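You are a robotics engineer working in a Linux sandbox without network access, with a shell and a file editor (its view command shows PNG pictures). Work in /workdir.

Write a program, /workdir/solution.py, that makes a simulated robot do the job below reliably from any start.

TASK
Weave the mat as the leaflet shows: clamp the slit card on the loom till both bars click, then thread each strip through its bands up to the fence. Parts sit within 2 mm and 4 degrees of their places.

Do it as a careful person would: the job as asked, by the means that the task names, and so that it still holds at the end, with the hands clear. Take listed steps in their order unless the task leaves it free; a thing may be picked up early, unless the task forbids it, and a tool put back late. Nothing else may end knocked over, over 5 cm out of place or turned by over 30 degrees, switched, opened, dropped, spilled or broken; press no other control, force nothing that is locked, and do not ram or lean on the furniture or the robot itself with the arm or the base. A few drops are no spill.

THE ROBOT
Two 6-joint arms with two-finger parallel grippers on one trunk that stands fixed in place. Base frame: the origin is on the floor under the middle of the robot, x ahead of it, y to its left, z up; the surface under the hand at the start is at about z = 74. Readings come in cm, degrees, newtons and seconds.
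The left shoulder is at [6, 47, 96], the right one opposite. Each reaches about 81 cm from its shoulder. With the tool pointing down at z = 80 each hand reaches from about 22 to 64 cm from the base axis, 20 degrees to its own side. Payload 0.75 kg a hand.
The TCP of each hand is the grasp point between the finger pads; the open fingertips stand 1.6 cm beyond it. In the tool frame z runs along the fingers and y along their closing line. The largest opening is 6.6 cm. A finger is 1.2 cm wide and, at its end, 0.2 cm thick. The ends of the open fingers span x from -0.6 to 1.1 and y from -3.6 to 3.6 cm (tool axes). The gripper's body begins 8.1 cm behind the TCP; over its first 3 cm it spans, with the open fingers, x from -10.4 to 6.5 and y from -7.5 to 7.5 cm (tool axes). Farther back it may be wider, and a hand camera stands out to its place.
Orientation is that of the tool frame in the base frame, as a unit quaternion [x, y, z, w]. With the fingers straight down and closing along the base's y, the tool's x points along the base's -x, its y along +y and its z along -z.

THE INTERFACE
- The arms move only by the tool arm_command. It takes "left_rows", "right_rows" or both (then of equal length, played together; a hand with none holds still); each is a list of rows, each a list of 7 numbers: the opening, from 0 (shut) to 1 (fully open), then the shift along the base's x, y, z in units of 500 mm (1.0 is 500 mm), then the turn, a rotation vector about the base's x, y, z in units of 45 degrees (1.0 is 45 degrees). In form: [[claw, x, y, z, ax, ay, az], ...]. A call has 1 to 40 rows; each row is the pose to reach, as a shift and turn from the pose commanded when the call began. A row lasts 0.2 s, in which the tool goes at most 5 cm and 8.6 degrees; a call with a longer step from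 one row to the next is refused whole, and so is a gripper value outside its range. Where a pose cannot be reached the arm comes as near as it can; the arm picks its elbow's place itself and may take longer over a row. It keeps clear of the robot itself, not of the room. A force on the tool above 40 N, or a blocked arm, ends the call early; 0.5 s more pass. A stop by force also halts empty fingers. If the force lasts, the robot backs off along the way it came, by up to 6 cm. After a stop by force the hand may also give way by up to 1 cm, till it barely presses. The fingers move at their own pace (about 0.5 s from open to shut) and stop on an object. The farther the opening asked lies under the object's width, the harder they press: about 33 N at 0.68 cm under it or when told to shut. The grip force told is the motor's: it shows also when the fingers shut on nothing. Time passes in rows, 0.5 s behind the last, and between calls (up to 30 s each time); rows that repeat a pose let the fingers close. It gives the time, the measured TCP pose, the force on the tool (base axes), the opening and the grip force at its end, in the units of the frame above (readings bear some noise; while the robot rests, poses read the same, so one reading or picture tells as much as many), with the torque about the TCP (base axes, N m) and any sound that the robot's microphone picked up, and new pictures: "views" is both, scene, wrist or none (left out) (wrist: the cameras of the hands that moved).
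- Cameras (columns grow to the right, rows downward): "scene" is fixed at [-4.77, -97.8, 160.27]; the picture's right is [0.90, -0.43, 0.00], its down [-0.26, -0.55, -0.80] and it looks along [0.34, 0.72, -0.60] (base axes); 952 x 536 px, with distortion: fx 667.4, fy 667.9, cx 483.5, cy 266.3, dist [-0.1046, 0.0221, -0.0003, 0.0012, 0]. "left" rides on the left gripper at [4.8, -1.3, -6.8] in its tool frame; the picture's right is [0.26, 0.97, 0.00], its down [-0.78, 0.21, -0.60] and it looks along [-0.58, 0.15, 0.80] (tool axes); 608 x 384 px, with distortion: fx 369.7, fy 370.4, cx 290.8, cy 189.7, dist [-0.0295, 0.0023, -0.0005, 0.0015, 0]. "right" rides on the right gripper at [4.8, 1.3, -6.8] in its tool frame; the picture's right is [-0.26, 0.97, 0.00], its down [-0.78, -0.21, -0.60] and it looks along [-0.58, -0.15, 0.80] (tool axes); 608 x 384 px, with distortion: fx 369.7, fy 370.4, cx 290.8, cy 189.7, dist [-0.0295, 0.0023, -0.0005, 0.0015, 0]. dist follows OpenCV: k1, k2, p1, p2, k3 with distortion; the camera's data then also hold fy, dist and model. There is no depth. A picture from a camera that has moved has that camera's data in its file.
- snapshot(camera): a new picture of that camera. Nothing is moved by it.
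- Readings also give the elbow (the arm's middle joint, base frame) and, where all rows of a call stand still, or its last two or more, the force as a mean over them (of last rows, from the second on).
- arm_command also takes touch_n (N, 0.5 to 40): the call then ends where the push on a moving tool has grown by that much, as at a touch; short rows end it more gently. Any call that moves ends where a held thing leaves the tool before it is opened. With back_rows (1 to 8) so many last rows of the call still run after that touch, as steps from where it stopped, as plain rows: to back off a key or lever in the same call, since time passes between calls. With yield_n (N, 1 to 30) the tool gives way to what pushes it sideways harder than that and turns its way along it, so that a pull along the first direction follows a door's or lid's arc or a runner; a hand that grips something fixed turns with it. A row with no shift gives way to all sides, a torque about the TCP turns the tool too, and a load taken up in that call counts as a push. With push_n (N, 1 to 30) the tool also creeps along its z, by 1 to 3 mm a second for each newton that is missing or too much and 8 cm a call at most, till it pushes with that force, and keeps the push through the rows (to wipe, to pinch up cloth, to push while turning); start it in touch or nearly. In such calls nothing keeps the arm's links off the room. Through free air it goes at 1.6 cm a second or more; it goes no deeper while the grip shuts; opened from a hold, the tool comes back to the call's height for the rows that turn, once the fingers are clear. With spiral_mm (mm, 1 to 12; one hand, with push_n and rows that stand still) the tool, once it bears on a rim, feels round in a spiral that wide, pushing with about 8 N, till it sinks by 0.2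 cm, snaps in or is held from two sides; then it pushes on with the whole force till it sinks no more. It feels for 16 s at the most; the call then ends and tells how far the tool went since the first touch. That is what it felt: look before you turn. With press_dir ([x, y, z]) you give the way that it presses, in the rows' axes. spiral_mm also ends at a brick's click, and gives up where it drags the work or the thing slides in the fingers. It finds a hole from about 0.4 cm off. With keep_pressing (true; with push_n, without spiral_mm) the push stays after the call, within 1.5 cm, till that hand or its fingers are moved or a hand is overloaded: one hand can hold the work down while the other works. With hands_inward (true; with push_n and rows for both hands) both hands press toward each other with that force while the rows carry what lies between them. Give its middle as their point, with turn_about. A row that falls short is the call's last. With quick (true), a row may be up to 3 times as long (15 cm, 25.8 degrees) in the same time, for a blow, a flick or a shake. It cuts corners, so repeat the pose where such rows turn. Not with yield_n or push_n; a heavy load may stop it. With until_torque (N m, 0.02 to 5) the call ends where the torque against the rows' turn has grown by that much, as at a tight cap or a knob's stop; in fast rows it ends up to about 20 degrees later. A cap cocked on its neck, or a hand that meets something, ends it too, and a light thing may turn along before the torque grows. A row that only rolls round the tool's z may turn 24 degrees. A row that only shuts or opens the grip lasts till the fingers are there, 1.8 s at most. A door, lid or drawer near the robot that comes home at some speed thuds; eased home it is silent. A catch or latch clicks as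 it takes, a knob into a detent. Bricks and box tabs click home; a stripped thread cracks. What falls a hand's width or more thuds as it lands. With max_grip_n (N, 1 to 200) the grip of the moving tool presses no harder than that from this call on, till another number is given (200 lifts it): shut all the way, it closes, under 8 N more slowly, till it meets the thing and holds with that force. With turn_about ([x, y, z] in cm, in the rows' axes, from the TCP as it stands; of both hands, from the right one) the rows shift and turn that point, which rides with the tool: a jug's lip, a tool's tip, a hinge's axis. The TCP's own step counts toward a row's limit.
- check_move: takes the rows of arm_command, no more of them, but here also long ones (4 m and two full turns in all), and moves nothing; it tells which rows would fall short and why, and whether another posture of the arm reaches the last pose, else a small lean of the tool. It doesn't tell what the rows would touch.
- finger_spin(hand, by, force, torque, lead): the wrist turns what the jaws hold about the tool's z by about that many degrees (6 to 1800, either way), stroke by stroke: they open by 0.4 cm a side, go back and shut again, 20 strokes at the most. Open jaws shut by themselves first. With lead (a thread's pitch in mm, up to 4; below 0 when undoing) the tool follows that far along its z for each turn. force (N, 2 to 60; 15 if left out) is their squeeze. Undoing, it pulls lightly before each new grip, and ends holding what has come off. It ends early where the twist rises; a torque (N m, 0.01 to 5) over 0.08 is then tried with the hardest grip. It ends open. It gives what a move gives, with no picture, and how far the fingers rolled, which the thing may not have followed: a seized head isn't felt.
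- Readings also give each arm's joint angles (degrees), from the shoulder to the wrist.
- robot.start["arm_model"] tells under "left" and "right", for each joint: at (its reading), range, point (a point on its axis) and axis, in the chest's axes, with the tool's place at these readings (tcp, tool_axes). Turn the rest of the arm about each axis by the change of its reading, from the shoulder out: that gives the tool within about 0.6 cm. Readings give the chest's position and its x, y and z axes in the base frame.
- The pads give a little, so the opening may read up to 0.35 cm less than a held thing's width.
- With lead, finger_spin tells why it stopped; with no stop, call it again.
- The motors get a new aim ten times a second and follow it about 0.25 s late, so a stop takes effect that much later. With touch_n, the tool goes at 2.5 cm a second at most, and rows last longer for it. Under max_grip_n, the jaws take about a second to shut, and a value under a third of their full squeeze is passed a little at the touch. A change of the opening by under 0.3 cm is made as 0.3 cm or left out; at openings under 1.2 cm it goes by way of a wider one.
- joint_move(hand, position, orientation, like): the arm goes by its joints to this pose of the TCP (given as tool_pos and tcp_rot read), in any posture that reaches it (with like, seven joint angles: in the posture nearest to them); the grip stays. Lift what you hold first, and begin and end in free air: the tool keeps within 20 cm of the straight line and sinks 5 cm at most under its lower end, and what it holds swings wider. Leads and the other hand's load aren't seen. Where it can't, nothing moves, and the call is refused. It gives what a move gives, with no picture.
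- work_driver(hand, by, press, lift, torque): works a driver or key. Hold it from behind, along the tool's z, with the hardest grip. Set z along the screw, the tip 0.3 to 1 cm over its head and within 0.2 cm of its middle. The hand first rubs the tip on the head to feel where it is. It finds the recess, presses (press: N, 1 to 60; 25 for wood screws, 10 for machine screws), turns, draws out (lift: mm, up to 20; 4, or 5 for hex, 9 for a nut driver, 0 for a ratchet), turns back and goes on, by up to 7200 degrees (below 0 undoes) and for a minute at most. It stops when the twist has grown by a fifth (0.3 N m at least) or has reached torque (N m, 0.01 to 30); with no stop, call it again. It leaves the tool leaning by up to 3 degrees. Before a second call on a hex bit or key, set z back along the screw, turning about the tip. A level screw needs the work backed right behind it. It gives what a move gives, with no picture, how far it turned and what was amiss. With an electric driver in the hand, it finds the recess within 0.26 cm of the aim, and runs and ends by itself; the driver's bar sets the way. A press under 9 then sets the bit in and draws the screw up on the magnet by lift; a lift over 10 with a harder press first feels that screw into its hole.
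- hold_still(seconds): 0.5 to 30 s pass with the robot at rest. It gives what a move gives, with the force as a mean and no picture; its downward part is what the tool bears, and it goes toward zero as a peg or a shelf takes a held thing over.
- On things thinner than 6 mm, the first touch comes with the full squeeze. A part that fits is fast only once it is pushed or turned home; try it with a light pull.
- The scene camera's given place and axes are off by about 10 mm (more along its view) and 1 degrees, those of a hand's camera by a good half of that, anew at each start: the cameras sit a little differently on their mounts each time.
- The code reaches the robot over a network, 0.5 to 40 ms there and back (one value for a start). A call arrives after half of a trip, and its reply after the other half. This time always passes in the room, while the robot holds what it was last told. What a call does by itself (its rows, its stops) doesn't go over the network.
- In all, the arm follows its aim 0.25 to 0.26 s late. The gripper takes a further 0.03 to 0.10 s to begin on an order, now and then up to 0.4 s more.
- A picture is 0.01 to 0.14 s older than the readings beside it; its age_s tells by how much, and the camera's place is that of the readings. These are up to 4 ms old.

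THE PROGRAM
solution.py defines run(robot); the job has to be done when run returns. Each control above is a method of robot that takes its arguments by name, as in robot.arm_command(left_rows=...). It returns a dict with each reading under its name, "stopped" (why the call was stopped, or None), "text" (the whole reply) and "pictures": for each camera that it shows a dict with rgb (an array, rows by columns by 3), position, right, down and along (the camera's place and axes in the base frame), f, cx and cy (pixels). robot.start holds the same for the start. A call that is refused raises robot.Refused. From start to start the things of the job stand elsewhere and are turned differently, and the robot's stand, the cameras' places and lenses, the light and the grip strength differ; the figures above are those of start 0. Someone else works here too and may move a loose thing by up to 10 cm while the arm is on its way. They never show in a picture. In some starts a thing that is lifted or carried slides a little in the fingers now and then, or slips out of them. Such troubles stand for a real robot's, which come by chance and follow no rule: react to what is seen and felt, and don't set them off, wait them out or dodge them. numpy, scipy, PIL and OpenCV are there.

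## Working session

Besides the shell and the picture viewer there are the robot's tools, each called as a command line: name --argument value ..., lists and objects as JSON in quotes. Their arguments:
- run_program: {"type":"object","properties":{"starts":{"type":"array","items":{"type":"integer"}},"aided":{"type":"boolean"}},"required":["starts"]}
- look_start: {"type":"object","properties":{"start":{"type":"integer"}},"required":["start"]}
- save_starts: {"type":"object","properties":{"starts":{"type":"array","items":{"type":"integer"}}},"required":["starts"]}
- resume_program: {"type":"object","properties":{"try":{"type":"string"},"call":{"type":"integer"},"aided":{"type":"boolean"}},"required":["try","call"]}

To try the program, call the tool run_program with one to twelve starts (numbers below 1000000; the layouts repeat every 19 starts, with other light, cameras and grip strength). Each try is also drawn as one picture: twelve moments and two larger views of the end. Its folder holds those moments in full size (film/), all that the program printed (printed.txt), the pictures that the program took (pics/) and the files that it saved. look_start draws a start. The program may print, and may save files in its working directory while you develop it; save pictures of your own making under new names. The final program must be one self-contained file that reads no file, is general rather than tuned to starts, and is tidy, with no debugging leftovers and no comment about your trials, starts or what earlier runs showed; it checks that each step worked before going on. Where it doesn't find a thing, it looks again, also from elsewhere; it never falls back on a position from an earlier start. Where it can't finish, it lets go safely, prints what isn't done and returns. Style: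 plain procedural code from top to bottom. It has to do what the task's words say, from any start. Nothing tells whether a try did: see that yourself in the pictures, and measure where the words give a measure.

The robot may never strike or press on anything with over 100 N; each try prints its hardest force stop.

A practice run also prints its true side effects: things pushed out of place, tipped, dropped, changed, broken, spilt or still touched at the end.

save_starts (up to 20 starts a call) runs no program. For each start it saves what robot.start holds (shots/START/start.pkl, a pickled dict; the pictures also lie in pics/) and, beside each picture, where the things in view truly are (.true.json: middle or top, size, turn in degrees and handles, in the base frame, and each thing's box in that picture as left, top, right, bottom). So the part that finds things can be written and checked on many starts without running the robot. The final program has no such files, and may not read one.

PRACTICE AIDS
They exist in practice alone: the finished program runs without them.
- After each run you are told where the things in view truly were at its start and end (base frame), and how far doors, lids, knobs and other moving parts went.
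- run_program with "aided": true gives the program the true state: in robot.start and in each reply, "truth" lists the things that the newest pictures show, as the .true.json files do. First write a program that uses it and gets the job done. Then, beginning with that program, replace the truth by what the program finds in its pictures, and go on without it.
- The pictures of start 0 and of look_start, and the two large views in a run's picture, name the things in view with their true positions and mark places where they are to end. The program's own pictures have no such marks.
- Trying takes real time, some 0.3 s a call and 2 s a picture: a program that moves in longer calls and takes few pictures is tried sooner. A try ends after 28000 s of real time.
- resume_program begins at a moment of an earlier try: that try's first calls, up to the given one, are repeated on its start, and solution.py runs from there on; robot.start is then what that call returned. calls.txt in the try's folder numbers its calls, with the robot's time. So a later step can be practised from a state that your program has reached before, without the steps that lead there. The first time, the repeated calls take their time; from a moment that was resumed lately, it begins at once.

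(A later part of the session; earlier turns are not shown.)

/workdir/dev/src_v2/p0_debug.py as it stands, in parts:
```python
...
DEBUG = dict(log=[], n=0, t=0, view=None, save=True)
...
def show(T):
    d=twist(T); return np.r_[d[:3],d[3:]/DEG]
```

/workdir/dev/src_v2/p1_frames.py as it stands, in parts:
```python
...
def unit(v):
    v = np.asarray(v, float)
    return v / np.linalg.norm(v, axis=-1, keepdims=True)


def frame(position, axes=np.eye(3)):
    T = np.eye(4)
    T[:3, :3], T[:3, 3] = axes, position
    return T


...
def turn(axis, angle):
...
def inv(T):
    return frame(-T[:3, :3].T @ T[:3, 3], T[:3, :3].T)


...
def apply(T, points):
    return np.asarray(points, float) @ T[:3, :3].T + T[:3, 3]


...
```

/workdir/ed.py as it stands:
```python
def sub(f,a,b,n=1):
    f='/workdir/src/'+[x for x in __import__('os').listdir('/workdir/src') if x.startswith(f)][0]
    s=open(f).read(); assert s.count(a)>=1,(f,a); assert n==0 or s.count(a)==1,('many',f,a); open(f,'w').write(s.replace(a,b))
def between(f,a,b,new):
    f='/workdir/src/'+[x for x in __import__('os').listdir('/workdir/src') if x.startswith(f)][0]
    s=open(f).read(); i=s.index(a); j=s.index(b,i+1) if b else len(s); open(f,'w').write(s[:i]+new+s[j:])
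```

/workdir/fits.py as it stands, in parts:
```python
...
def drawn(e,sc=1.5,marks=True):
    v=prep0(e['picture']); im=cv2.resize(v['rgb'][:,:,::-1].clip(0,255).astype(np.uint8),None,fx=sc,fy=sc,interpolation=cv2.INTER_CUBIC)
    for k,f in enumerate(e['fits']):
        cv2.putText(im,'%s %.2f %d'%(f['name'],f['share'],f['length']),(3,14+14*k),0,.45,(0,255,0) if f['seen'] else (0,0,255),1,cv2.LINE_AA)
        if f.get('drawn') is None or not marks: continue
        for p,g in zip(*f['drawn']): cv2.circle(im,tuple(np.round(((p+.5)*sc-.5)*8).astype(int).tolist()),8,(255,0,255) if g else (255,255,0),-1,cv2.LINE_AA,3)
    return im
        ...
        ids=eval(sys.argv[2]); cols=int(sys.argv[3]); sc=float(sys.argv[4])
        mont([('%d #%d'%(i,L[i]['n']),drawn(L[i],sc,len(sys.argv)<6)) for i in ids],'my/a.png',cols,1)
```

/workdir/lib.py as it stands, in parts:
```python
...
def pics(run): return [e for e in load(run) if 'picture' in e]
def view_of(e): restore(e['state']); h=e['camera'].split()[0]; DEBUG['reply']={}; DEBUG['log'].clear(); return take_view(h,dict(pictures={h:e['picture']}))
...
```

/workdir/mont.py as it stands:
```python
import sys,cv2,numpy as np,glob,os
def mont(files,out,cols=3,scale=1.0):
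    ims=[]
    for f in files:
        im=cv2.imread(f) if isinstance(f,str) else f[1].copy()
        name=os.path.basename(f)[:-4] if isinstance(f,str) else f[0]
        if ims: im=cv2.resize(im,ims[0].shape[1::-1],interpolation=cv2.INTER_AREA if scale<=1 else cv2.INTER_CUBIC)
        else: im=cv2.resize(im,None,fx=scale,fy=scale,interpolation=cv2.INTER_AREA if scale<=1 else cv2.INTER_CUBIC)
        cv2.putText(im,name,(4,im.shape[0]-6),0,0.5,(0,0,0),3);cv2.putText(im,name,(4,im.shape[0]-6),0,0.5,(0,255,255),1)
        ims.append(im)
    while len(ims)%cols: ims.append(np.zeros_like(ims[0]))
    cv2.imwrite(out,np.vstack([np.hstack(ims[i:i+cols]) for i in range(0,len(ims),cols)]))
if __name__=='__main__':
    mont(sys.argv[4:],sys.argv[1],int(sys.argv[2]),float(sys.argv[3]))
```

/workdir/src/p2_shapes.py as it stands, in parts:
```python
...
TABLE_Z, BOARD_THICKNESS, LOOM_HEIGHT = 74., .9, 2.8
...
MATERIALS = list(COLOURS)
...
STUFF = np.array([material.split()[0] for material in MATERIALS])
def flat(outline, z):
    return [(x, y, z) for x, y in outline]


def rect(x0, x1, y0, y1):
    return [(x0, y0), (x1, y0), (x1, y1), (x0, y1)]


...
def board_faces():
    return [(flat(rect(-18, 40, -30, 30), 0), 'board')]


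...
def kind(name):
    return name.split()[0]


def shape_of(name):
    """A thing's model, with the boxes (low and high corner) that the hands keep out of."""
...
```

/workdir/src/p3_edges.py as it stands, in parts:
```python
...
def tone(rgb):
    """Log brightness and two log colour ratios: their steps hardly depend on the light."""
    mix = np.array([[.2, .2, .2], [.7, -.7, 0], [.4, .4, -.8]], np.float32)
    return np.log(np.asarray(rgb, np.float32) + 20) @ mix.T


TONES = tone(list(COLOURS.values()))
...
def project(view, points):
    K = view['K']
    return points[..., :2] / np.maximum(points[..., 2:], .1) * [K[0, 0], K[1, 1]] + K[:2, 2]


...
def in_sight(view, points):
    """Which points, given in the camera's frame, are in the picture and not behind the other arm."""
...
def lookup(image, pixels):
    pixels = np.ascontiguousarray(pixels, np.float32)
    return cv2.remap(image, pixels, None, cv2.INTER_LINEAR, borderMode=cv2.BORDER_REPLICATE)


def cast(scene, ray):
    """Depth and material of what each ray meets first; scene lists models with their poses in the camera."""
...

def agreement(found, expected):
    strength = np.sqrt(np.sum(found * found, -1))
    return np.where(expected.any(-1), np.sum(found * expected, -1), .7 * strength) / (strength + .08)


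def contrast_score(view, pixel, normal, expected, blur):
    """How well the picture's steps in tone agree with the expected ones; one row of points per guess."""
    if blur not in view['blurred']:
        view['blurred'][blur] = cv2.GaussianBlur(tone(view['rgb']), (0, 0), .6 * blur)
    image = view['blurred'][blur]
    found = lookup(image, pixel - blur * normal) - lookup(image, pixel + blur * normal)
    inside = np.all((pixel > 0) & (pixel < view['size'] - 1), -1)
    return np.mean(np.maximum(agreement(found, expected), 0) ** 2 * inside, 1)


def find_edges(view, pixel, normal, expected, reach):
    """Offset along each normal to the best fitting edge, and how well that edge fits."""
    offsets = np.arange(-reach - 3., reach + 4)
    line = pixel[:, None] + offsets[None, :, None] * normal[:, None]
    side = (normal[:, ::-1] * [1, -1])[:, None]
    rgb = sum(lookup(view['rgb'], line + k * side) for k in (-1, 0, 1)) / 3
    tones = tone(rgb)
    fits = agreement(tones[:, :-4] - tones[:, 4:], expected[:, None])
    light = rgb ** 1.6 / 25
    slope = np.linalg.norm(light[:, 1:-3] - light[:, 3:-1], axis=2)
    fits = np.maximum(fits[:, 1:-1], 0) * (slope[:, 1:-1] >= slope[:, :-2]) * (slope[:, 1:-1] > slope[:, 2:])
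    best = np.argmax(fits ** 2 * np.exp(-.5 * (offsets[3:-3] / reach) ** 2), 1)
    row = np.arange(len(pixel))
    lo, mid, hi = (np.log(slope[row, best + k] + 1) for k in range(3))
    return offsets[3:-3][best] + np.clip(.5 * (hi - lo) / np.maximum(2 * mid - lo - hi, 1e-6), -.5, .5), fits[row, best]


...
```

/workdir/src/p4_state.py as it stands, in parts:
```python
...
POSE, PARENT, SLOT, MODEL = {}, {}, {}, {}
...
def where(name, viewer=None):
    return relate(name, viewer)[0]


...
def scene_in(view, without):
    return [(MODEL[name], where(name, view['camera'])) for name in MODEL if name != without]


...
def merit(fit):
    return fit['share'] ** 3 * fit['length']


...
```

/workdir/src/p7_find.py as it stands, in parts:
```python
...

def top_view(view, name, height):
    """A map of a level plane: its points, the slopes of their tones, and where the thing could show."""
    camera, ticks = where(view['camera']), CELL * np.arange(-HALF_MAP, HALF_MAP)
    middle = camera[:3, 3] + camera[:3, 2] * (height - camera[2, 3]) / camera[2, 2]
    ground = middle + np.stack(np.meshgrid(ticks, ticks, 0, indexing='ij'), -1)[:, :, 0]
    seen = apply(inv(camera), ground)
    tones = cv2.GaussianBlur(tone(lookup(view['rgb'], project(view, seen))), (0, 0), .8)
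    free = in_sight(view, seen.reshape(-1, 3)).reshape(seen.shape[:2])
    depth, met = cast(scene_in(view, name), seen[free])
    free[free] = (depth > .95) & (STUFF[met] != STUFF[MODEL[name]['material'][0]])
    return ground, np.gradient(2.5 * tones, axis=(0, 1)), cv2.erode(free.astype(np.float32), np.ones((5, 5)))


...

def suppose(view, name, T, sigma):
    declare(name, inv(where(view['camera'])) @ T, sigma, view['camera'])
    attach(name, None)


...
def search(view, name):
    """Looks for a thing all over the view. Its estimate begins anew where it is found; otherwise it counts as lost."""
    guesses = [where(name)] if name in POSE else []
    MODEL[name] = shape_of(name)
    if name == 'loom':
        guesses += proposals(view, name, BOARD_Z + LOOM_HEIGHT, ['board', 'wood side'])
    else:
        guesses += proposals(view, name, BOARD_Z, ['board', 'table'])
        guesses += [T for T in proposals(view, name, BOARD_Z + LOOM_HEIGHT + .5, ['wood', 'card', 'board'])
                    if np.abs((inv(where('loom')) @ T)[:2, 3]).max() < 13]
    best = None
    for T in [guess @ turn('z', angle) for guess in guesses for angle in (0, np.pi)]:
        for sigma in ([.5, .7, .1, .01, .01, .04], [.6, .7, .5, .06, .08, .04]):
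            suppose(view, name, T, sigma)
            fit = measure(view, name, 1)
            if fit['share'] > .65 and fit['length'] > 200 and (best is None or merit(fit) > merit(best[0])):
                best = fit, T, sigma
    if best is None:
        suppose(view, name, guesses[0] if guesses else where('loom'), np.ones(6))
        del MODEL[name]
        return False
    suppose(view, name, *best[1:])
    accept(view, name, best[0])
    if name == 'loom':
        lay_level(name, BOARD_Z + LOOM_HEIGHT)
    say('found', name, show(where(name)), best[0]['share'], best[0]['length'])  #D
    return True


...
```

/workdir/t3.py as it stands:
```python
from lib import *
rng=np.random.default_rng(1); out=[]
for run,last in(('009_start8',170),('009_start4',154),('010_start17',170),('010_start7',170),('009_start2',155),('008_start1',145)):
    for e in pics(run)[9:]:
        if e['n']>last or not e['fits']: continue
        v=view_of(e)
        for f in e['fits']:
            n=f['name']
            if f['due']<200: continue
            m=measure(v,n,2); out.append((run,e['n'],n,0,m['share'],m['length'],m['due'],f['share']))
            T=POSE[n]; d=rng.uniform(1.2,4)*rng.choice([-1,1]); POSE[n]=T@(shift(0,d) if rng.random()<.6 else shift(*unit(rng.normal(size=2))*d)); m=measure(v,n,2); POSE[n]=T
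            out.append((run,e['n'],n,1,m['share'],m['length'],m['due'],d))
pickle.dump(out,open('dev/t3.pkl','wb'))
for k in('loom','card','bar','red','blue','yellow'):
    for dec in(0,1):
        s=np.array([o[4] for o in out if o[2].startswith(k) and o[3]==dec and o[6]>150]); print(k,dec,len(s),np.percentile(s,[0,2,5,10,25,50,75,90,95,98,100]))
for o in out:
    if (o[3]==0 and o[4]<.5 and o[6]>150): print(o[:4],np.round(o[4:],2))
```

```bash
cd /workdir && cat > t7.py <<'E'
import lib
from lib import *
from fits import drawn
lib.say=lambda *a:0
ims=[]
m0=lib.measure
for run,k,n in eval(sys.argv[1]):
    e=[e for e in pics(run) if e['n']==k][0]; v=view_of(e); true=where(n)
    for m in [m for m in MODEL if kind(m)==kind(n)]: del MODEL[m]; del POSE[m]
    F=[]
    def mm(view,name,tries): f=m0(view,name,tries); F.append((f,where(name))); return f
    lib.measure=mm; ok=search(v,n)
    best=max(F,key=lambda f:merit(f[0]))[0]
    im=drawn(dict(e,fits=[dict(best,name=n,seen=ok)]),1.)
    M=shape_of(n); o=M['a'][:M['first'][1]]
    for i,(f,T) in enumerate(F[::4]):
        p=project(v,apply(inv(where(v['camera']))@T,o)).astype(np.int32); cv2.polylines(im,[p],True,(0,0,255) if T[2,3]<76 else (255,0,0),1); cv2.putText(im,str(i),tuple(p[0].tolist()),0,.5,(255,255,255))
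    ims.append(('%s %d'%(run,k),im))
mont(ims,'my/a.png',3,1)
E
export OPENBLAS_NUM_THREADS=1; python3 t7.py "[('010_start7',80,'red 1'),('009_start8',77,'blue 1'),('009_start8',149,'yellow 1'),('010_start17',52,'bar 1'),('009_start2',59,'bar 1'),('009_start2',48,'bar 1'),('009_start8',43,'card'),('009_start4',138,'blue 1'),('009_start4',133,'red 1')]"
```

```text
<string>:42: RuntimeWarning: invalid value encountered in divide
Traceback (most recent call last):
  File "/workdir/t7.py", line 12, in <module>
    lib.measure=mm; ok=search(v,n)
                       ~~~~~~^^^^^
  File "<string>", line 920, in search
  File "<string>", line 530, in accept
  File "<string>", line 499, in correct
KeyError: 'red 2'
```

View /workdir/my/a.png

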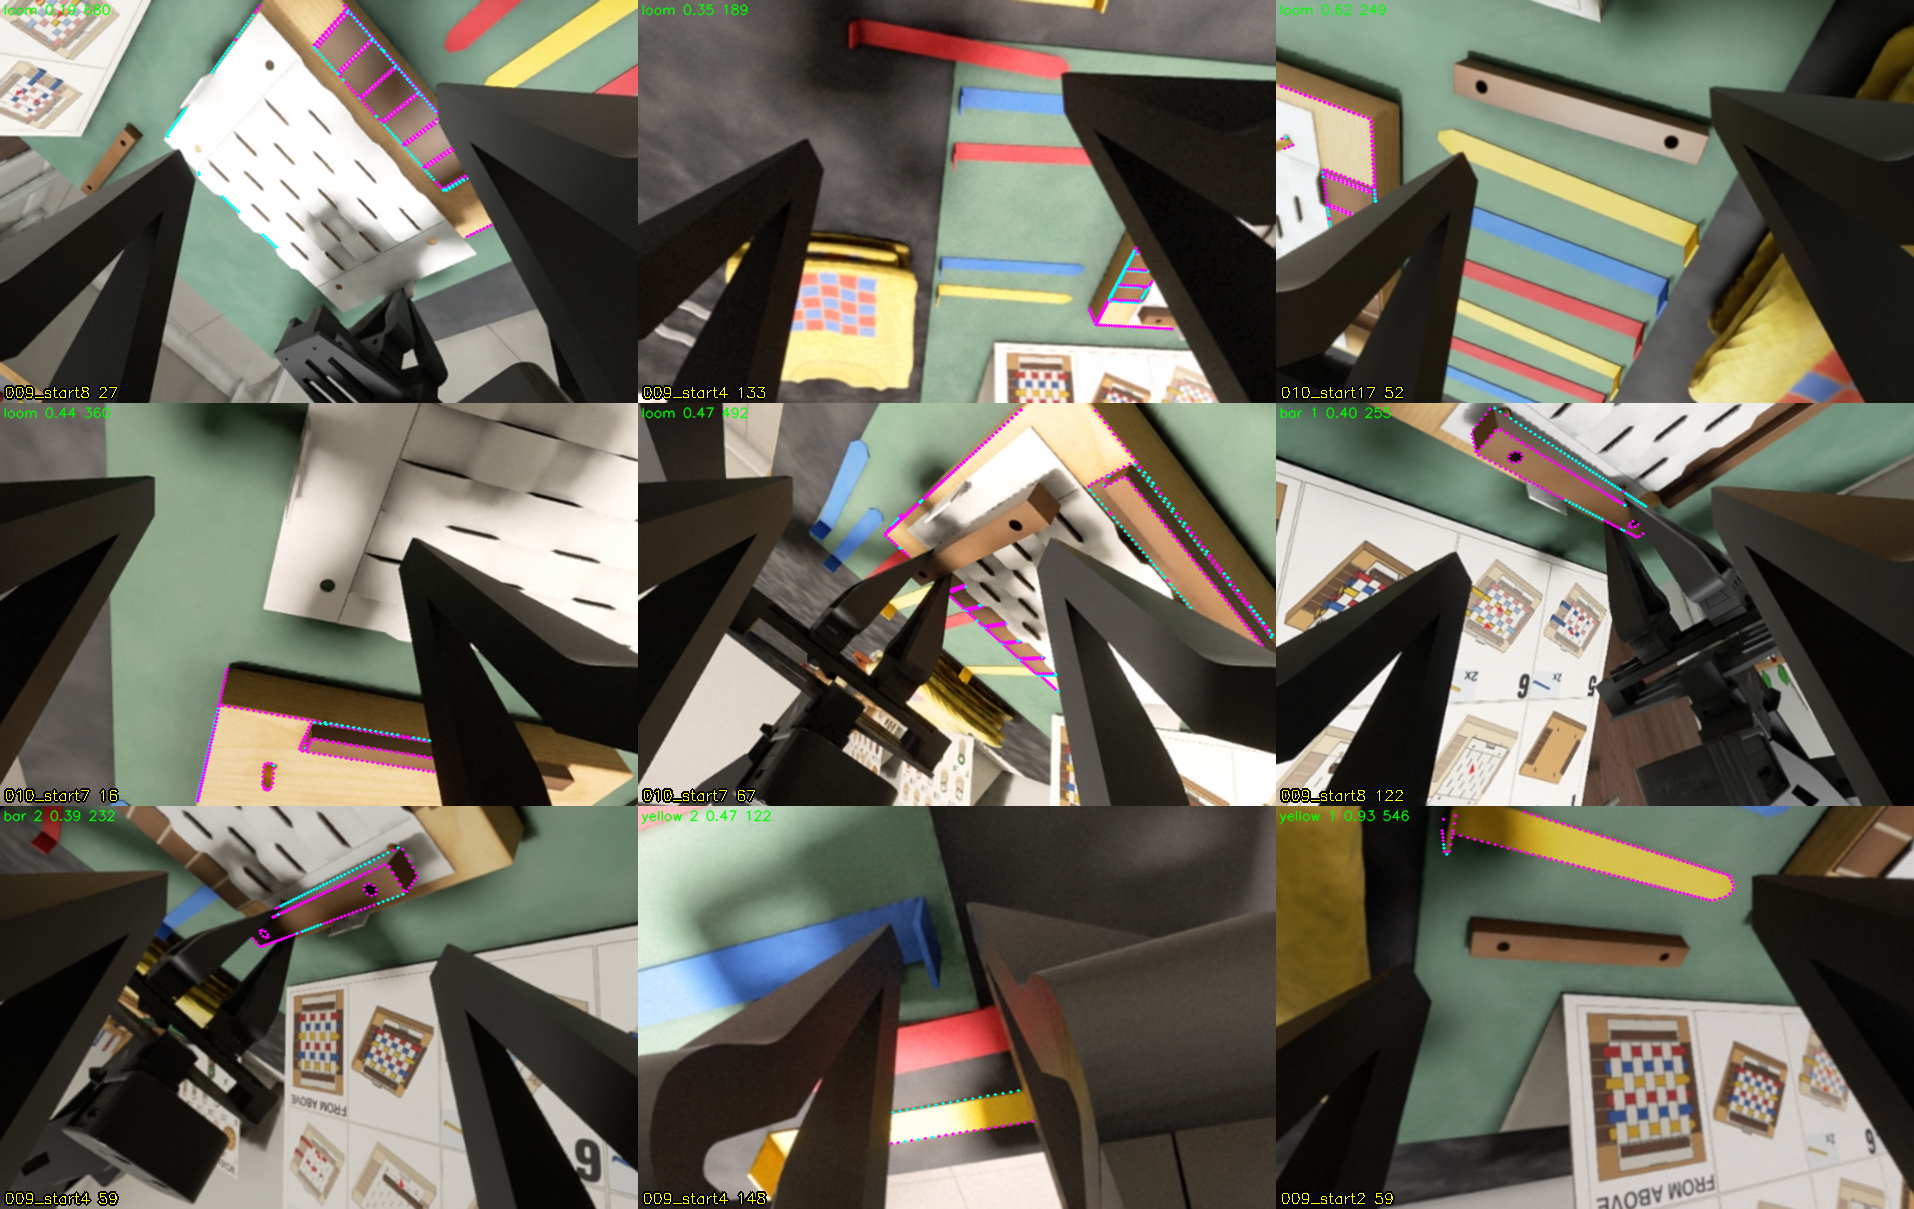

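```bash
cd /workdir; sed -i 's/del MODEL\[m\]; del POSE\[m\]/del MODEL[m]; POSE[m]=shift(-500,0,90); PARENT[m]=None/' t7.py; export OPENBLAS_NUM_THREADS=1; python3 t7.py "[('010_start7',80,'red 1'),('009_start8',77,'blue 1'),('009_start8',149,'yellow 1'),('010_start17',52,'bar 1'),('009_start2',59,'bar 1'),('009_start2',48,'bar 1'),('009_start8',43,'card'),('009_start4',138,'blue 1'),('009_start4',133,'red 1')]" && echo ok
```

```text
ok<string>:42: RuntimeWarning: invalid value encountered in divide
```

View /workdir/my/a.png

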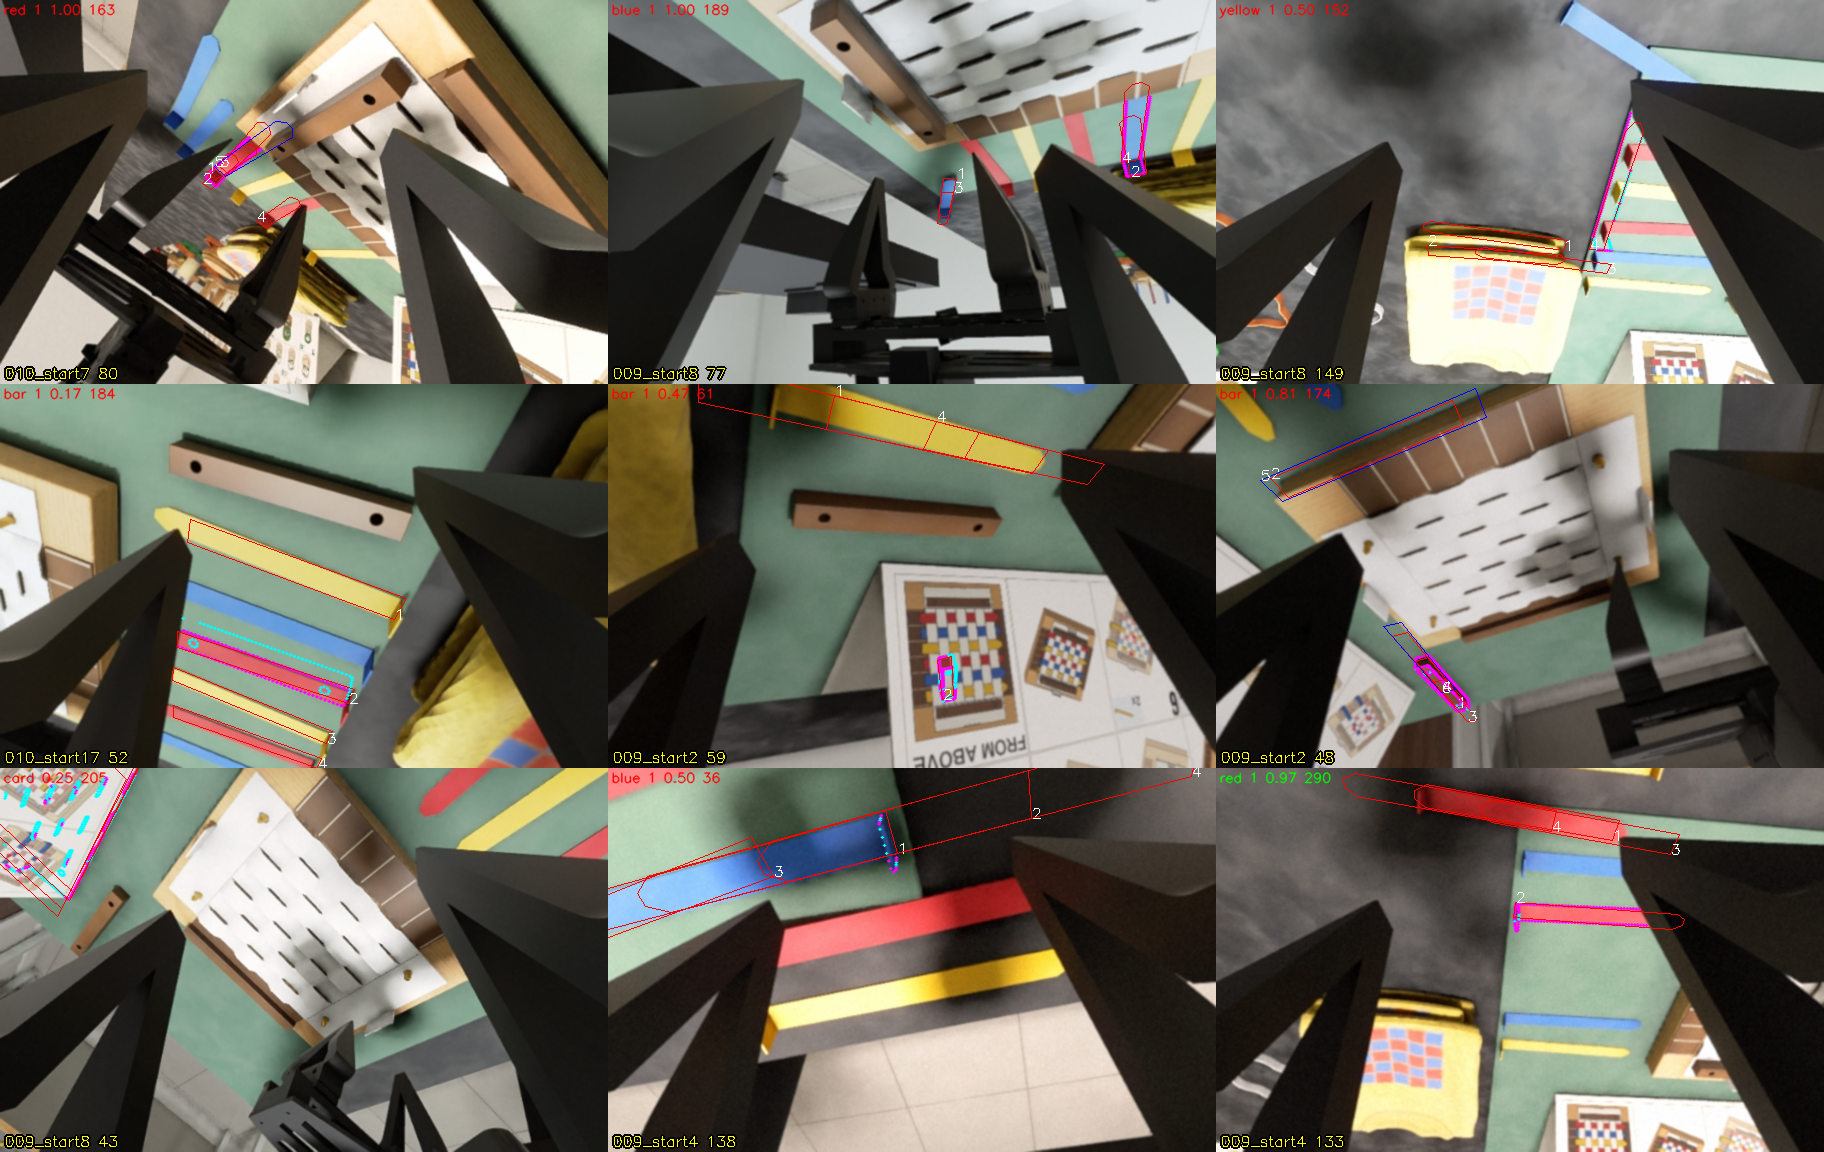

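```bash
cd /workdir && python3 - <<'E'
from ed import *
sub('p2','''    return [(flat(rect(-18, 40, -30, 30), 0), 'board')]
''','''    leaflet = [(19.75, 21, 0), (19.75, -21, 0), (39, -21, 26.5), (39, 21, 26.5)]
    return [(flat(rect(-18, 40, -30, 30), 0), 'board'), (leaflet, 'unknown')]
''')
between('p7','def top_view','def suppose','''def top_view(view, name, height, grounds):
    """A map of a level plane: its points, the slopes of their tones, and where one of the grounds should show."""
    camera, ticks = where(view['camera']), CELL * np.arange(-HALF_MAP, HALF_MAP)
    middle = camera[:3, 3] + camera[:3, 2] * (height - camera[2, 3]) / camera[2, 2]
    plane = middle + np.stack(np.meshgrid(ticks, ticks, 0, indexing='ij'), -1)[:, :, 0]
    seen = apply(inv(camera), plane)
    tones = cv2.GaussianBlur(tone(lookup(view['rgb'], project(view, seen))), (0, 0), .8)
    free = in_sight(view, seen.reshape(-1, 3)).reshape(seen.shape[:2]) & (np.linalg.norm(seen, axis=2) < 55)
    free[free] = np.isin(STUFF, grounds)[cast(scene_in(view, name), seen[free])[1]]
    return plane, np.gradient(2.5 * tones, axis=(0, 1)), cv2.erode(free.astype(np.float32), np.ones((3, 3)))


def proposals(view, name, height, grounds, radius=np.inf):
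    """Likely poses of a thing at about that height, from matching its outline all over the map round the loom."""
    model = MODEL[name]
    rim = np.nonzero(model['face'] == 0)[0]
    rim, own = rim[::len(rim) // 55], model['material'][0]
    points, along = model['points'][rim], model['along'][rim]
    outward = np.round(np.arctan2(-along[:, 0], along[:, 1]) * TURNS / (2 * np.pi)).astype(int)
    plane, (slope_x, slope_y), free = top_view(view, name, height + points[0, 2], grounds)
    steps = unit(TONES[own] - TONES[np.isin(MATERIALS, grounds + [MATERIALS[own] + ' side'])] + [1e-3, 0, 0])
    angles, maps, size = np.arange(TURNS) * 2 * np.pi / TURNS, [], len(free)
    for angle in angles:
        found = -np.cos(angle) * slope_x - np.sin(angle) * slope_y
        fits = np.maximum((found @ steps.T).max(2), 0) / (np.linalg.norm(found, axis=2) + .08)
        maps.append(np.pad(np.float32(free * (fits ** 2 - .2) / len(rim)), HALF_MAP))
    scores = np.zeros((TURNS // 2, size, size), np.float32)
    for k, score in enumerate(scores):
        cells = np.round(apply(turn('z', angles[k]), points) / CELL).astype(int) + HALF_MAP
        for (i, j, _), way in zip(cells, outward):
            score += maps[(k + way) % TURNS][i:i + size, j:j + size]
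    best, poses = scores.max(0) * (np.linalg.norm(plane - where('loom')[:3, 3], axis=2) < radius), []
    while len(poses) < 6 and best.max() > (.05 if name in ('loom', 'card') else .15):
        i, j = np.unravel_index(best.argmax(), best.shape)
        DEBUG.setdefault('scores', []).append(best.max())  #D
        poses.append(frame([*plane[i, j, :2], height]) @ turn('z', angles[scores[:, i, j].argmax()]))
        best[np.all(np.abs(apply(inv(poses[-1]), plane)) < [1.5, 12, 5], 2)] = 0
    return poses


''')
between('p7',"        guesses += proposals(view, name, BOARD_Z + LOOM_HEIGHT, [","    best = None",'''        guesses += proposals(view, name, BOARD_Z + LOOM_HEIGHT, ['board', 'table'])
    else:
        guesses += proposals(view, name, BOARD_Z, ['board', 'table'])
        guesses += proposals(view, name, BOARD_Z + LOOM_HEIGHT + .5, ['board', 'wood', 'card'], 15)[:3]
''')
E
export OPENBLAS_NUM_THREADS=1; sed -i 's/mont(ims,.my\/a.png.,3,1)/mont(ims,"my\/a.png",3,.9)/' t7.py; time python3 t7.py "[('010_start17',52,'bar 1'),('009_start2',59,'bar 1'),('009_start8',43,'card'),('010_start17',101,'bar 1'),('009_start2',128,'bar 1'),('010_start7',133,'bar 1')]" && echo ok
```

```text
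ok
real	0m12.966s
user	0m12.732s
sys	0m0.351s
```

View /workdir/my/a.png

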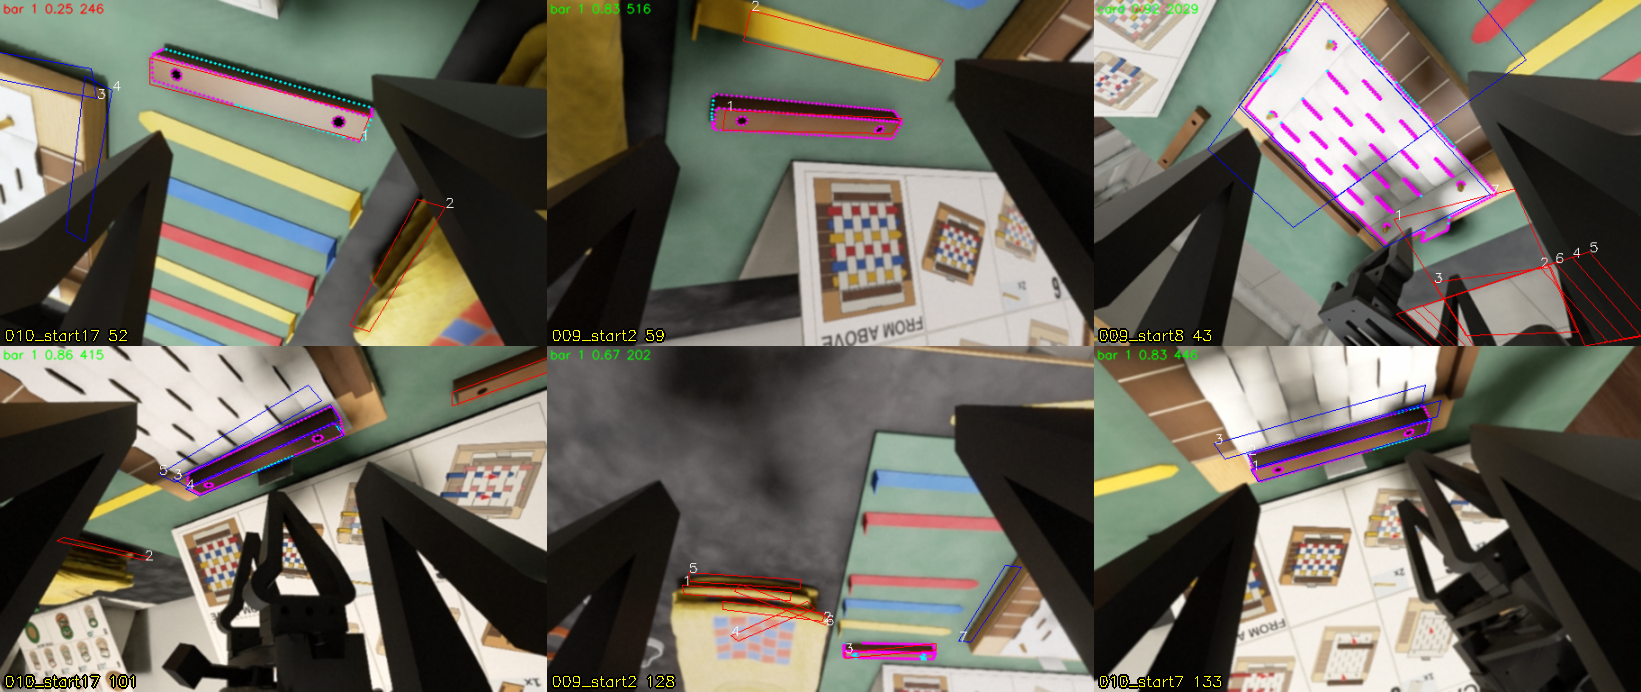

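```bash
cd /workdir && python3 - <<'E'
from ed import *
between('p3','def agreement','def contrast_score','''def agreement(found, expected):
    """How well steps in tone agree, from 0 to 1. Shadows and gloss upset brightness, so hue may count alone."""
    hue = np.linalg.norm(expected[..., 1:], axis=-1)
    light, red, yellow = np.moveaxis(found, -1, 0)
    tint, in_hue = red * red + yellow * yellow, red * expected[..., 1] + yellow * expected[..., 2]
    strength = np.sqrt(light * light + tint)
    whole = np.where(expected.any(-1), light * expected[..., 0] + in_hue, .7 * strength) / (strength + .08)
    return np.maximum(np.maximum(whole, 0), (hue > .6) / (hue + .1) * in_hue / (np.sqrt(tint) + .1))


''')
sub('p3','np.maximum(agreement(found, expected), 0) ** 2','agreement(found, np.float32(expected)) ** 2')
sub('p3','fits = np.maximum(fits[:, 1:-1], 0) * (slope','fits = fits[:, 1:-1] * (slope')
E
export OPENBLAS_NUM_THREADS=1; sed -i '$d' t3.py; sed -i '$d' t3.py; (time python3 t3.py) & python3 t7.py "[('010_start17',52,'bar 1'),('009_start2',59,'bar 1'),('009_start2',128,'bar 1')]"; wait
```

```text
loom 0 113 [0.08 0.16 0.39 0.46 0.59 0.74 0.88 0.93 0.96 0.98 0.99]
loom 1 110 [0.01 0.02 0.02 0.03 0.06 0.12 0.21 0.45 0.5  0.58 0.67]
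card 0 114 [0.24 0.65 0.76 0.8  0.85 0.91 0.95 0.97 0.98 0.99 1.  ]
card 1 111 [0.02 0.02 0.04 0.06 0.11 0.2  0.34 0.57 0.79 0.86 0.88]
bar 0 115 [0.34 0.45 0.53 0.65 0.79 0.91 0.98 1.   1.   1.   1.  ]
bar 1 105 [0.02 0.03 0.04 0.07 0.1  0.16 0.25 0.44 0.94 1.   1.  ]
red 0 39 [0.32 0.36 0.5  0.71 0.83 0.91 0.99 1.   1.   1.   1.  ]
red 1 33 [0.01 0.02 0.02 0.02 0.1  0.17 0.27 0.46 0.53 0.57 0.65]
blue 0 46 [0.63 0.65 0.67 0.74 0.87 0.95 0.99 1.   1.   1.   1.  ]
blue 1 41 [0.01 0.02 0.03 0.04 0.11 0.2  0.31 0.48 0.67 0.77 1.  ]
yellow 0 51 [0.03 0.03 0.5  0.58 0.8  0.9  0.97 1.   1.   1.   1.  ]
yellow 1 45 [0.02 0.02 0.03 0.04 0.1  0.23 0.45 0.71 0.89 0.97 0.97]
real	1m45.598s
user	1m45.233s
sys	0m0.445s
```

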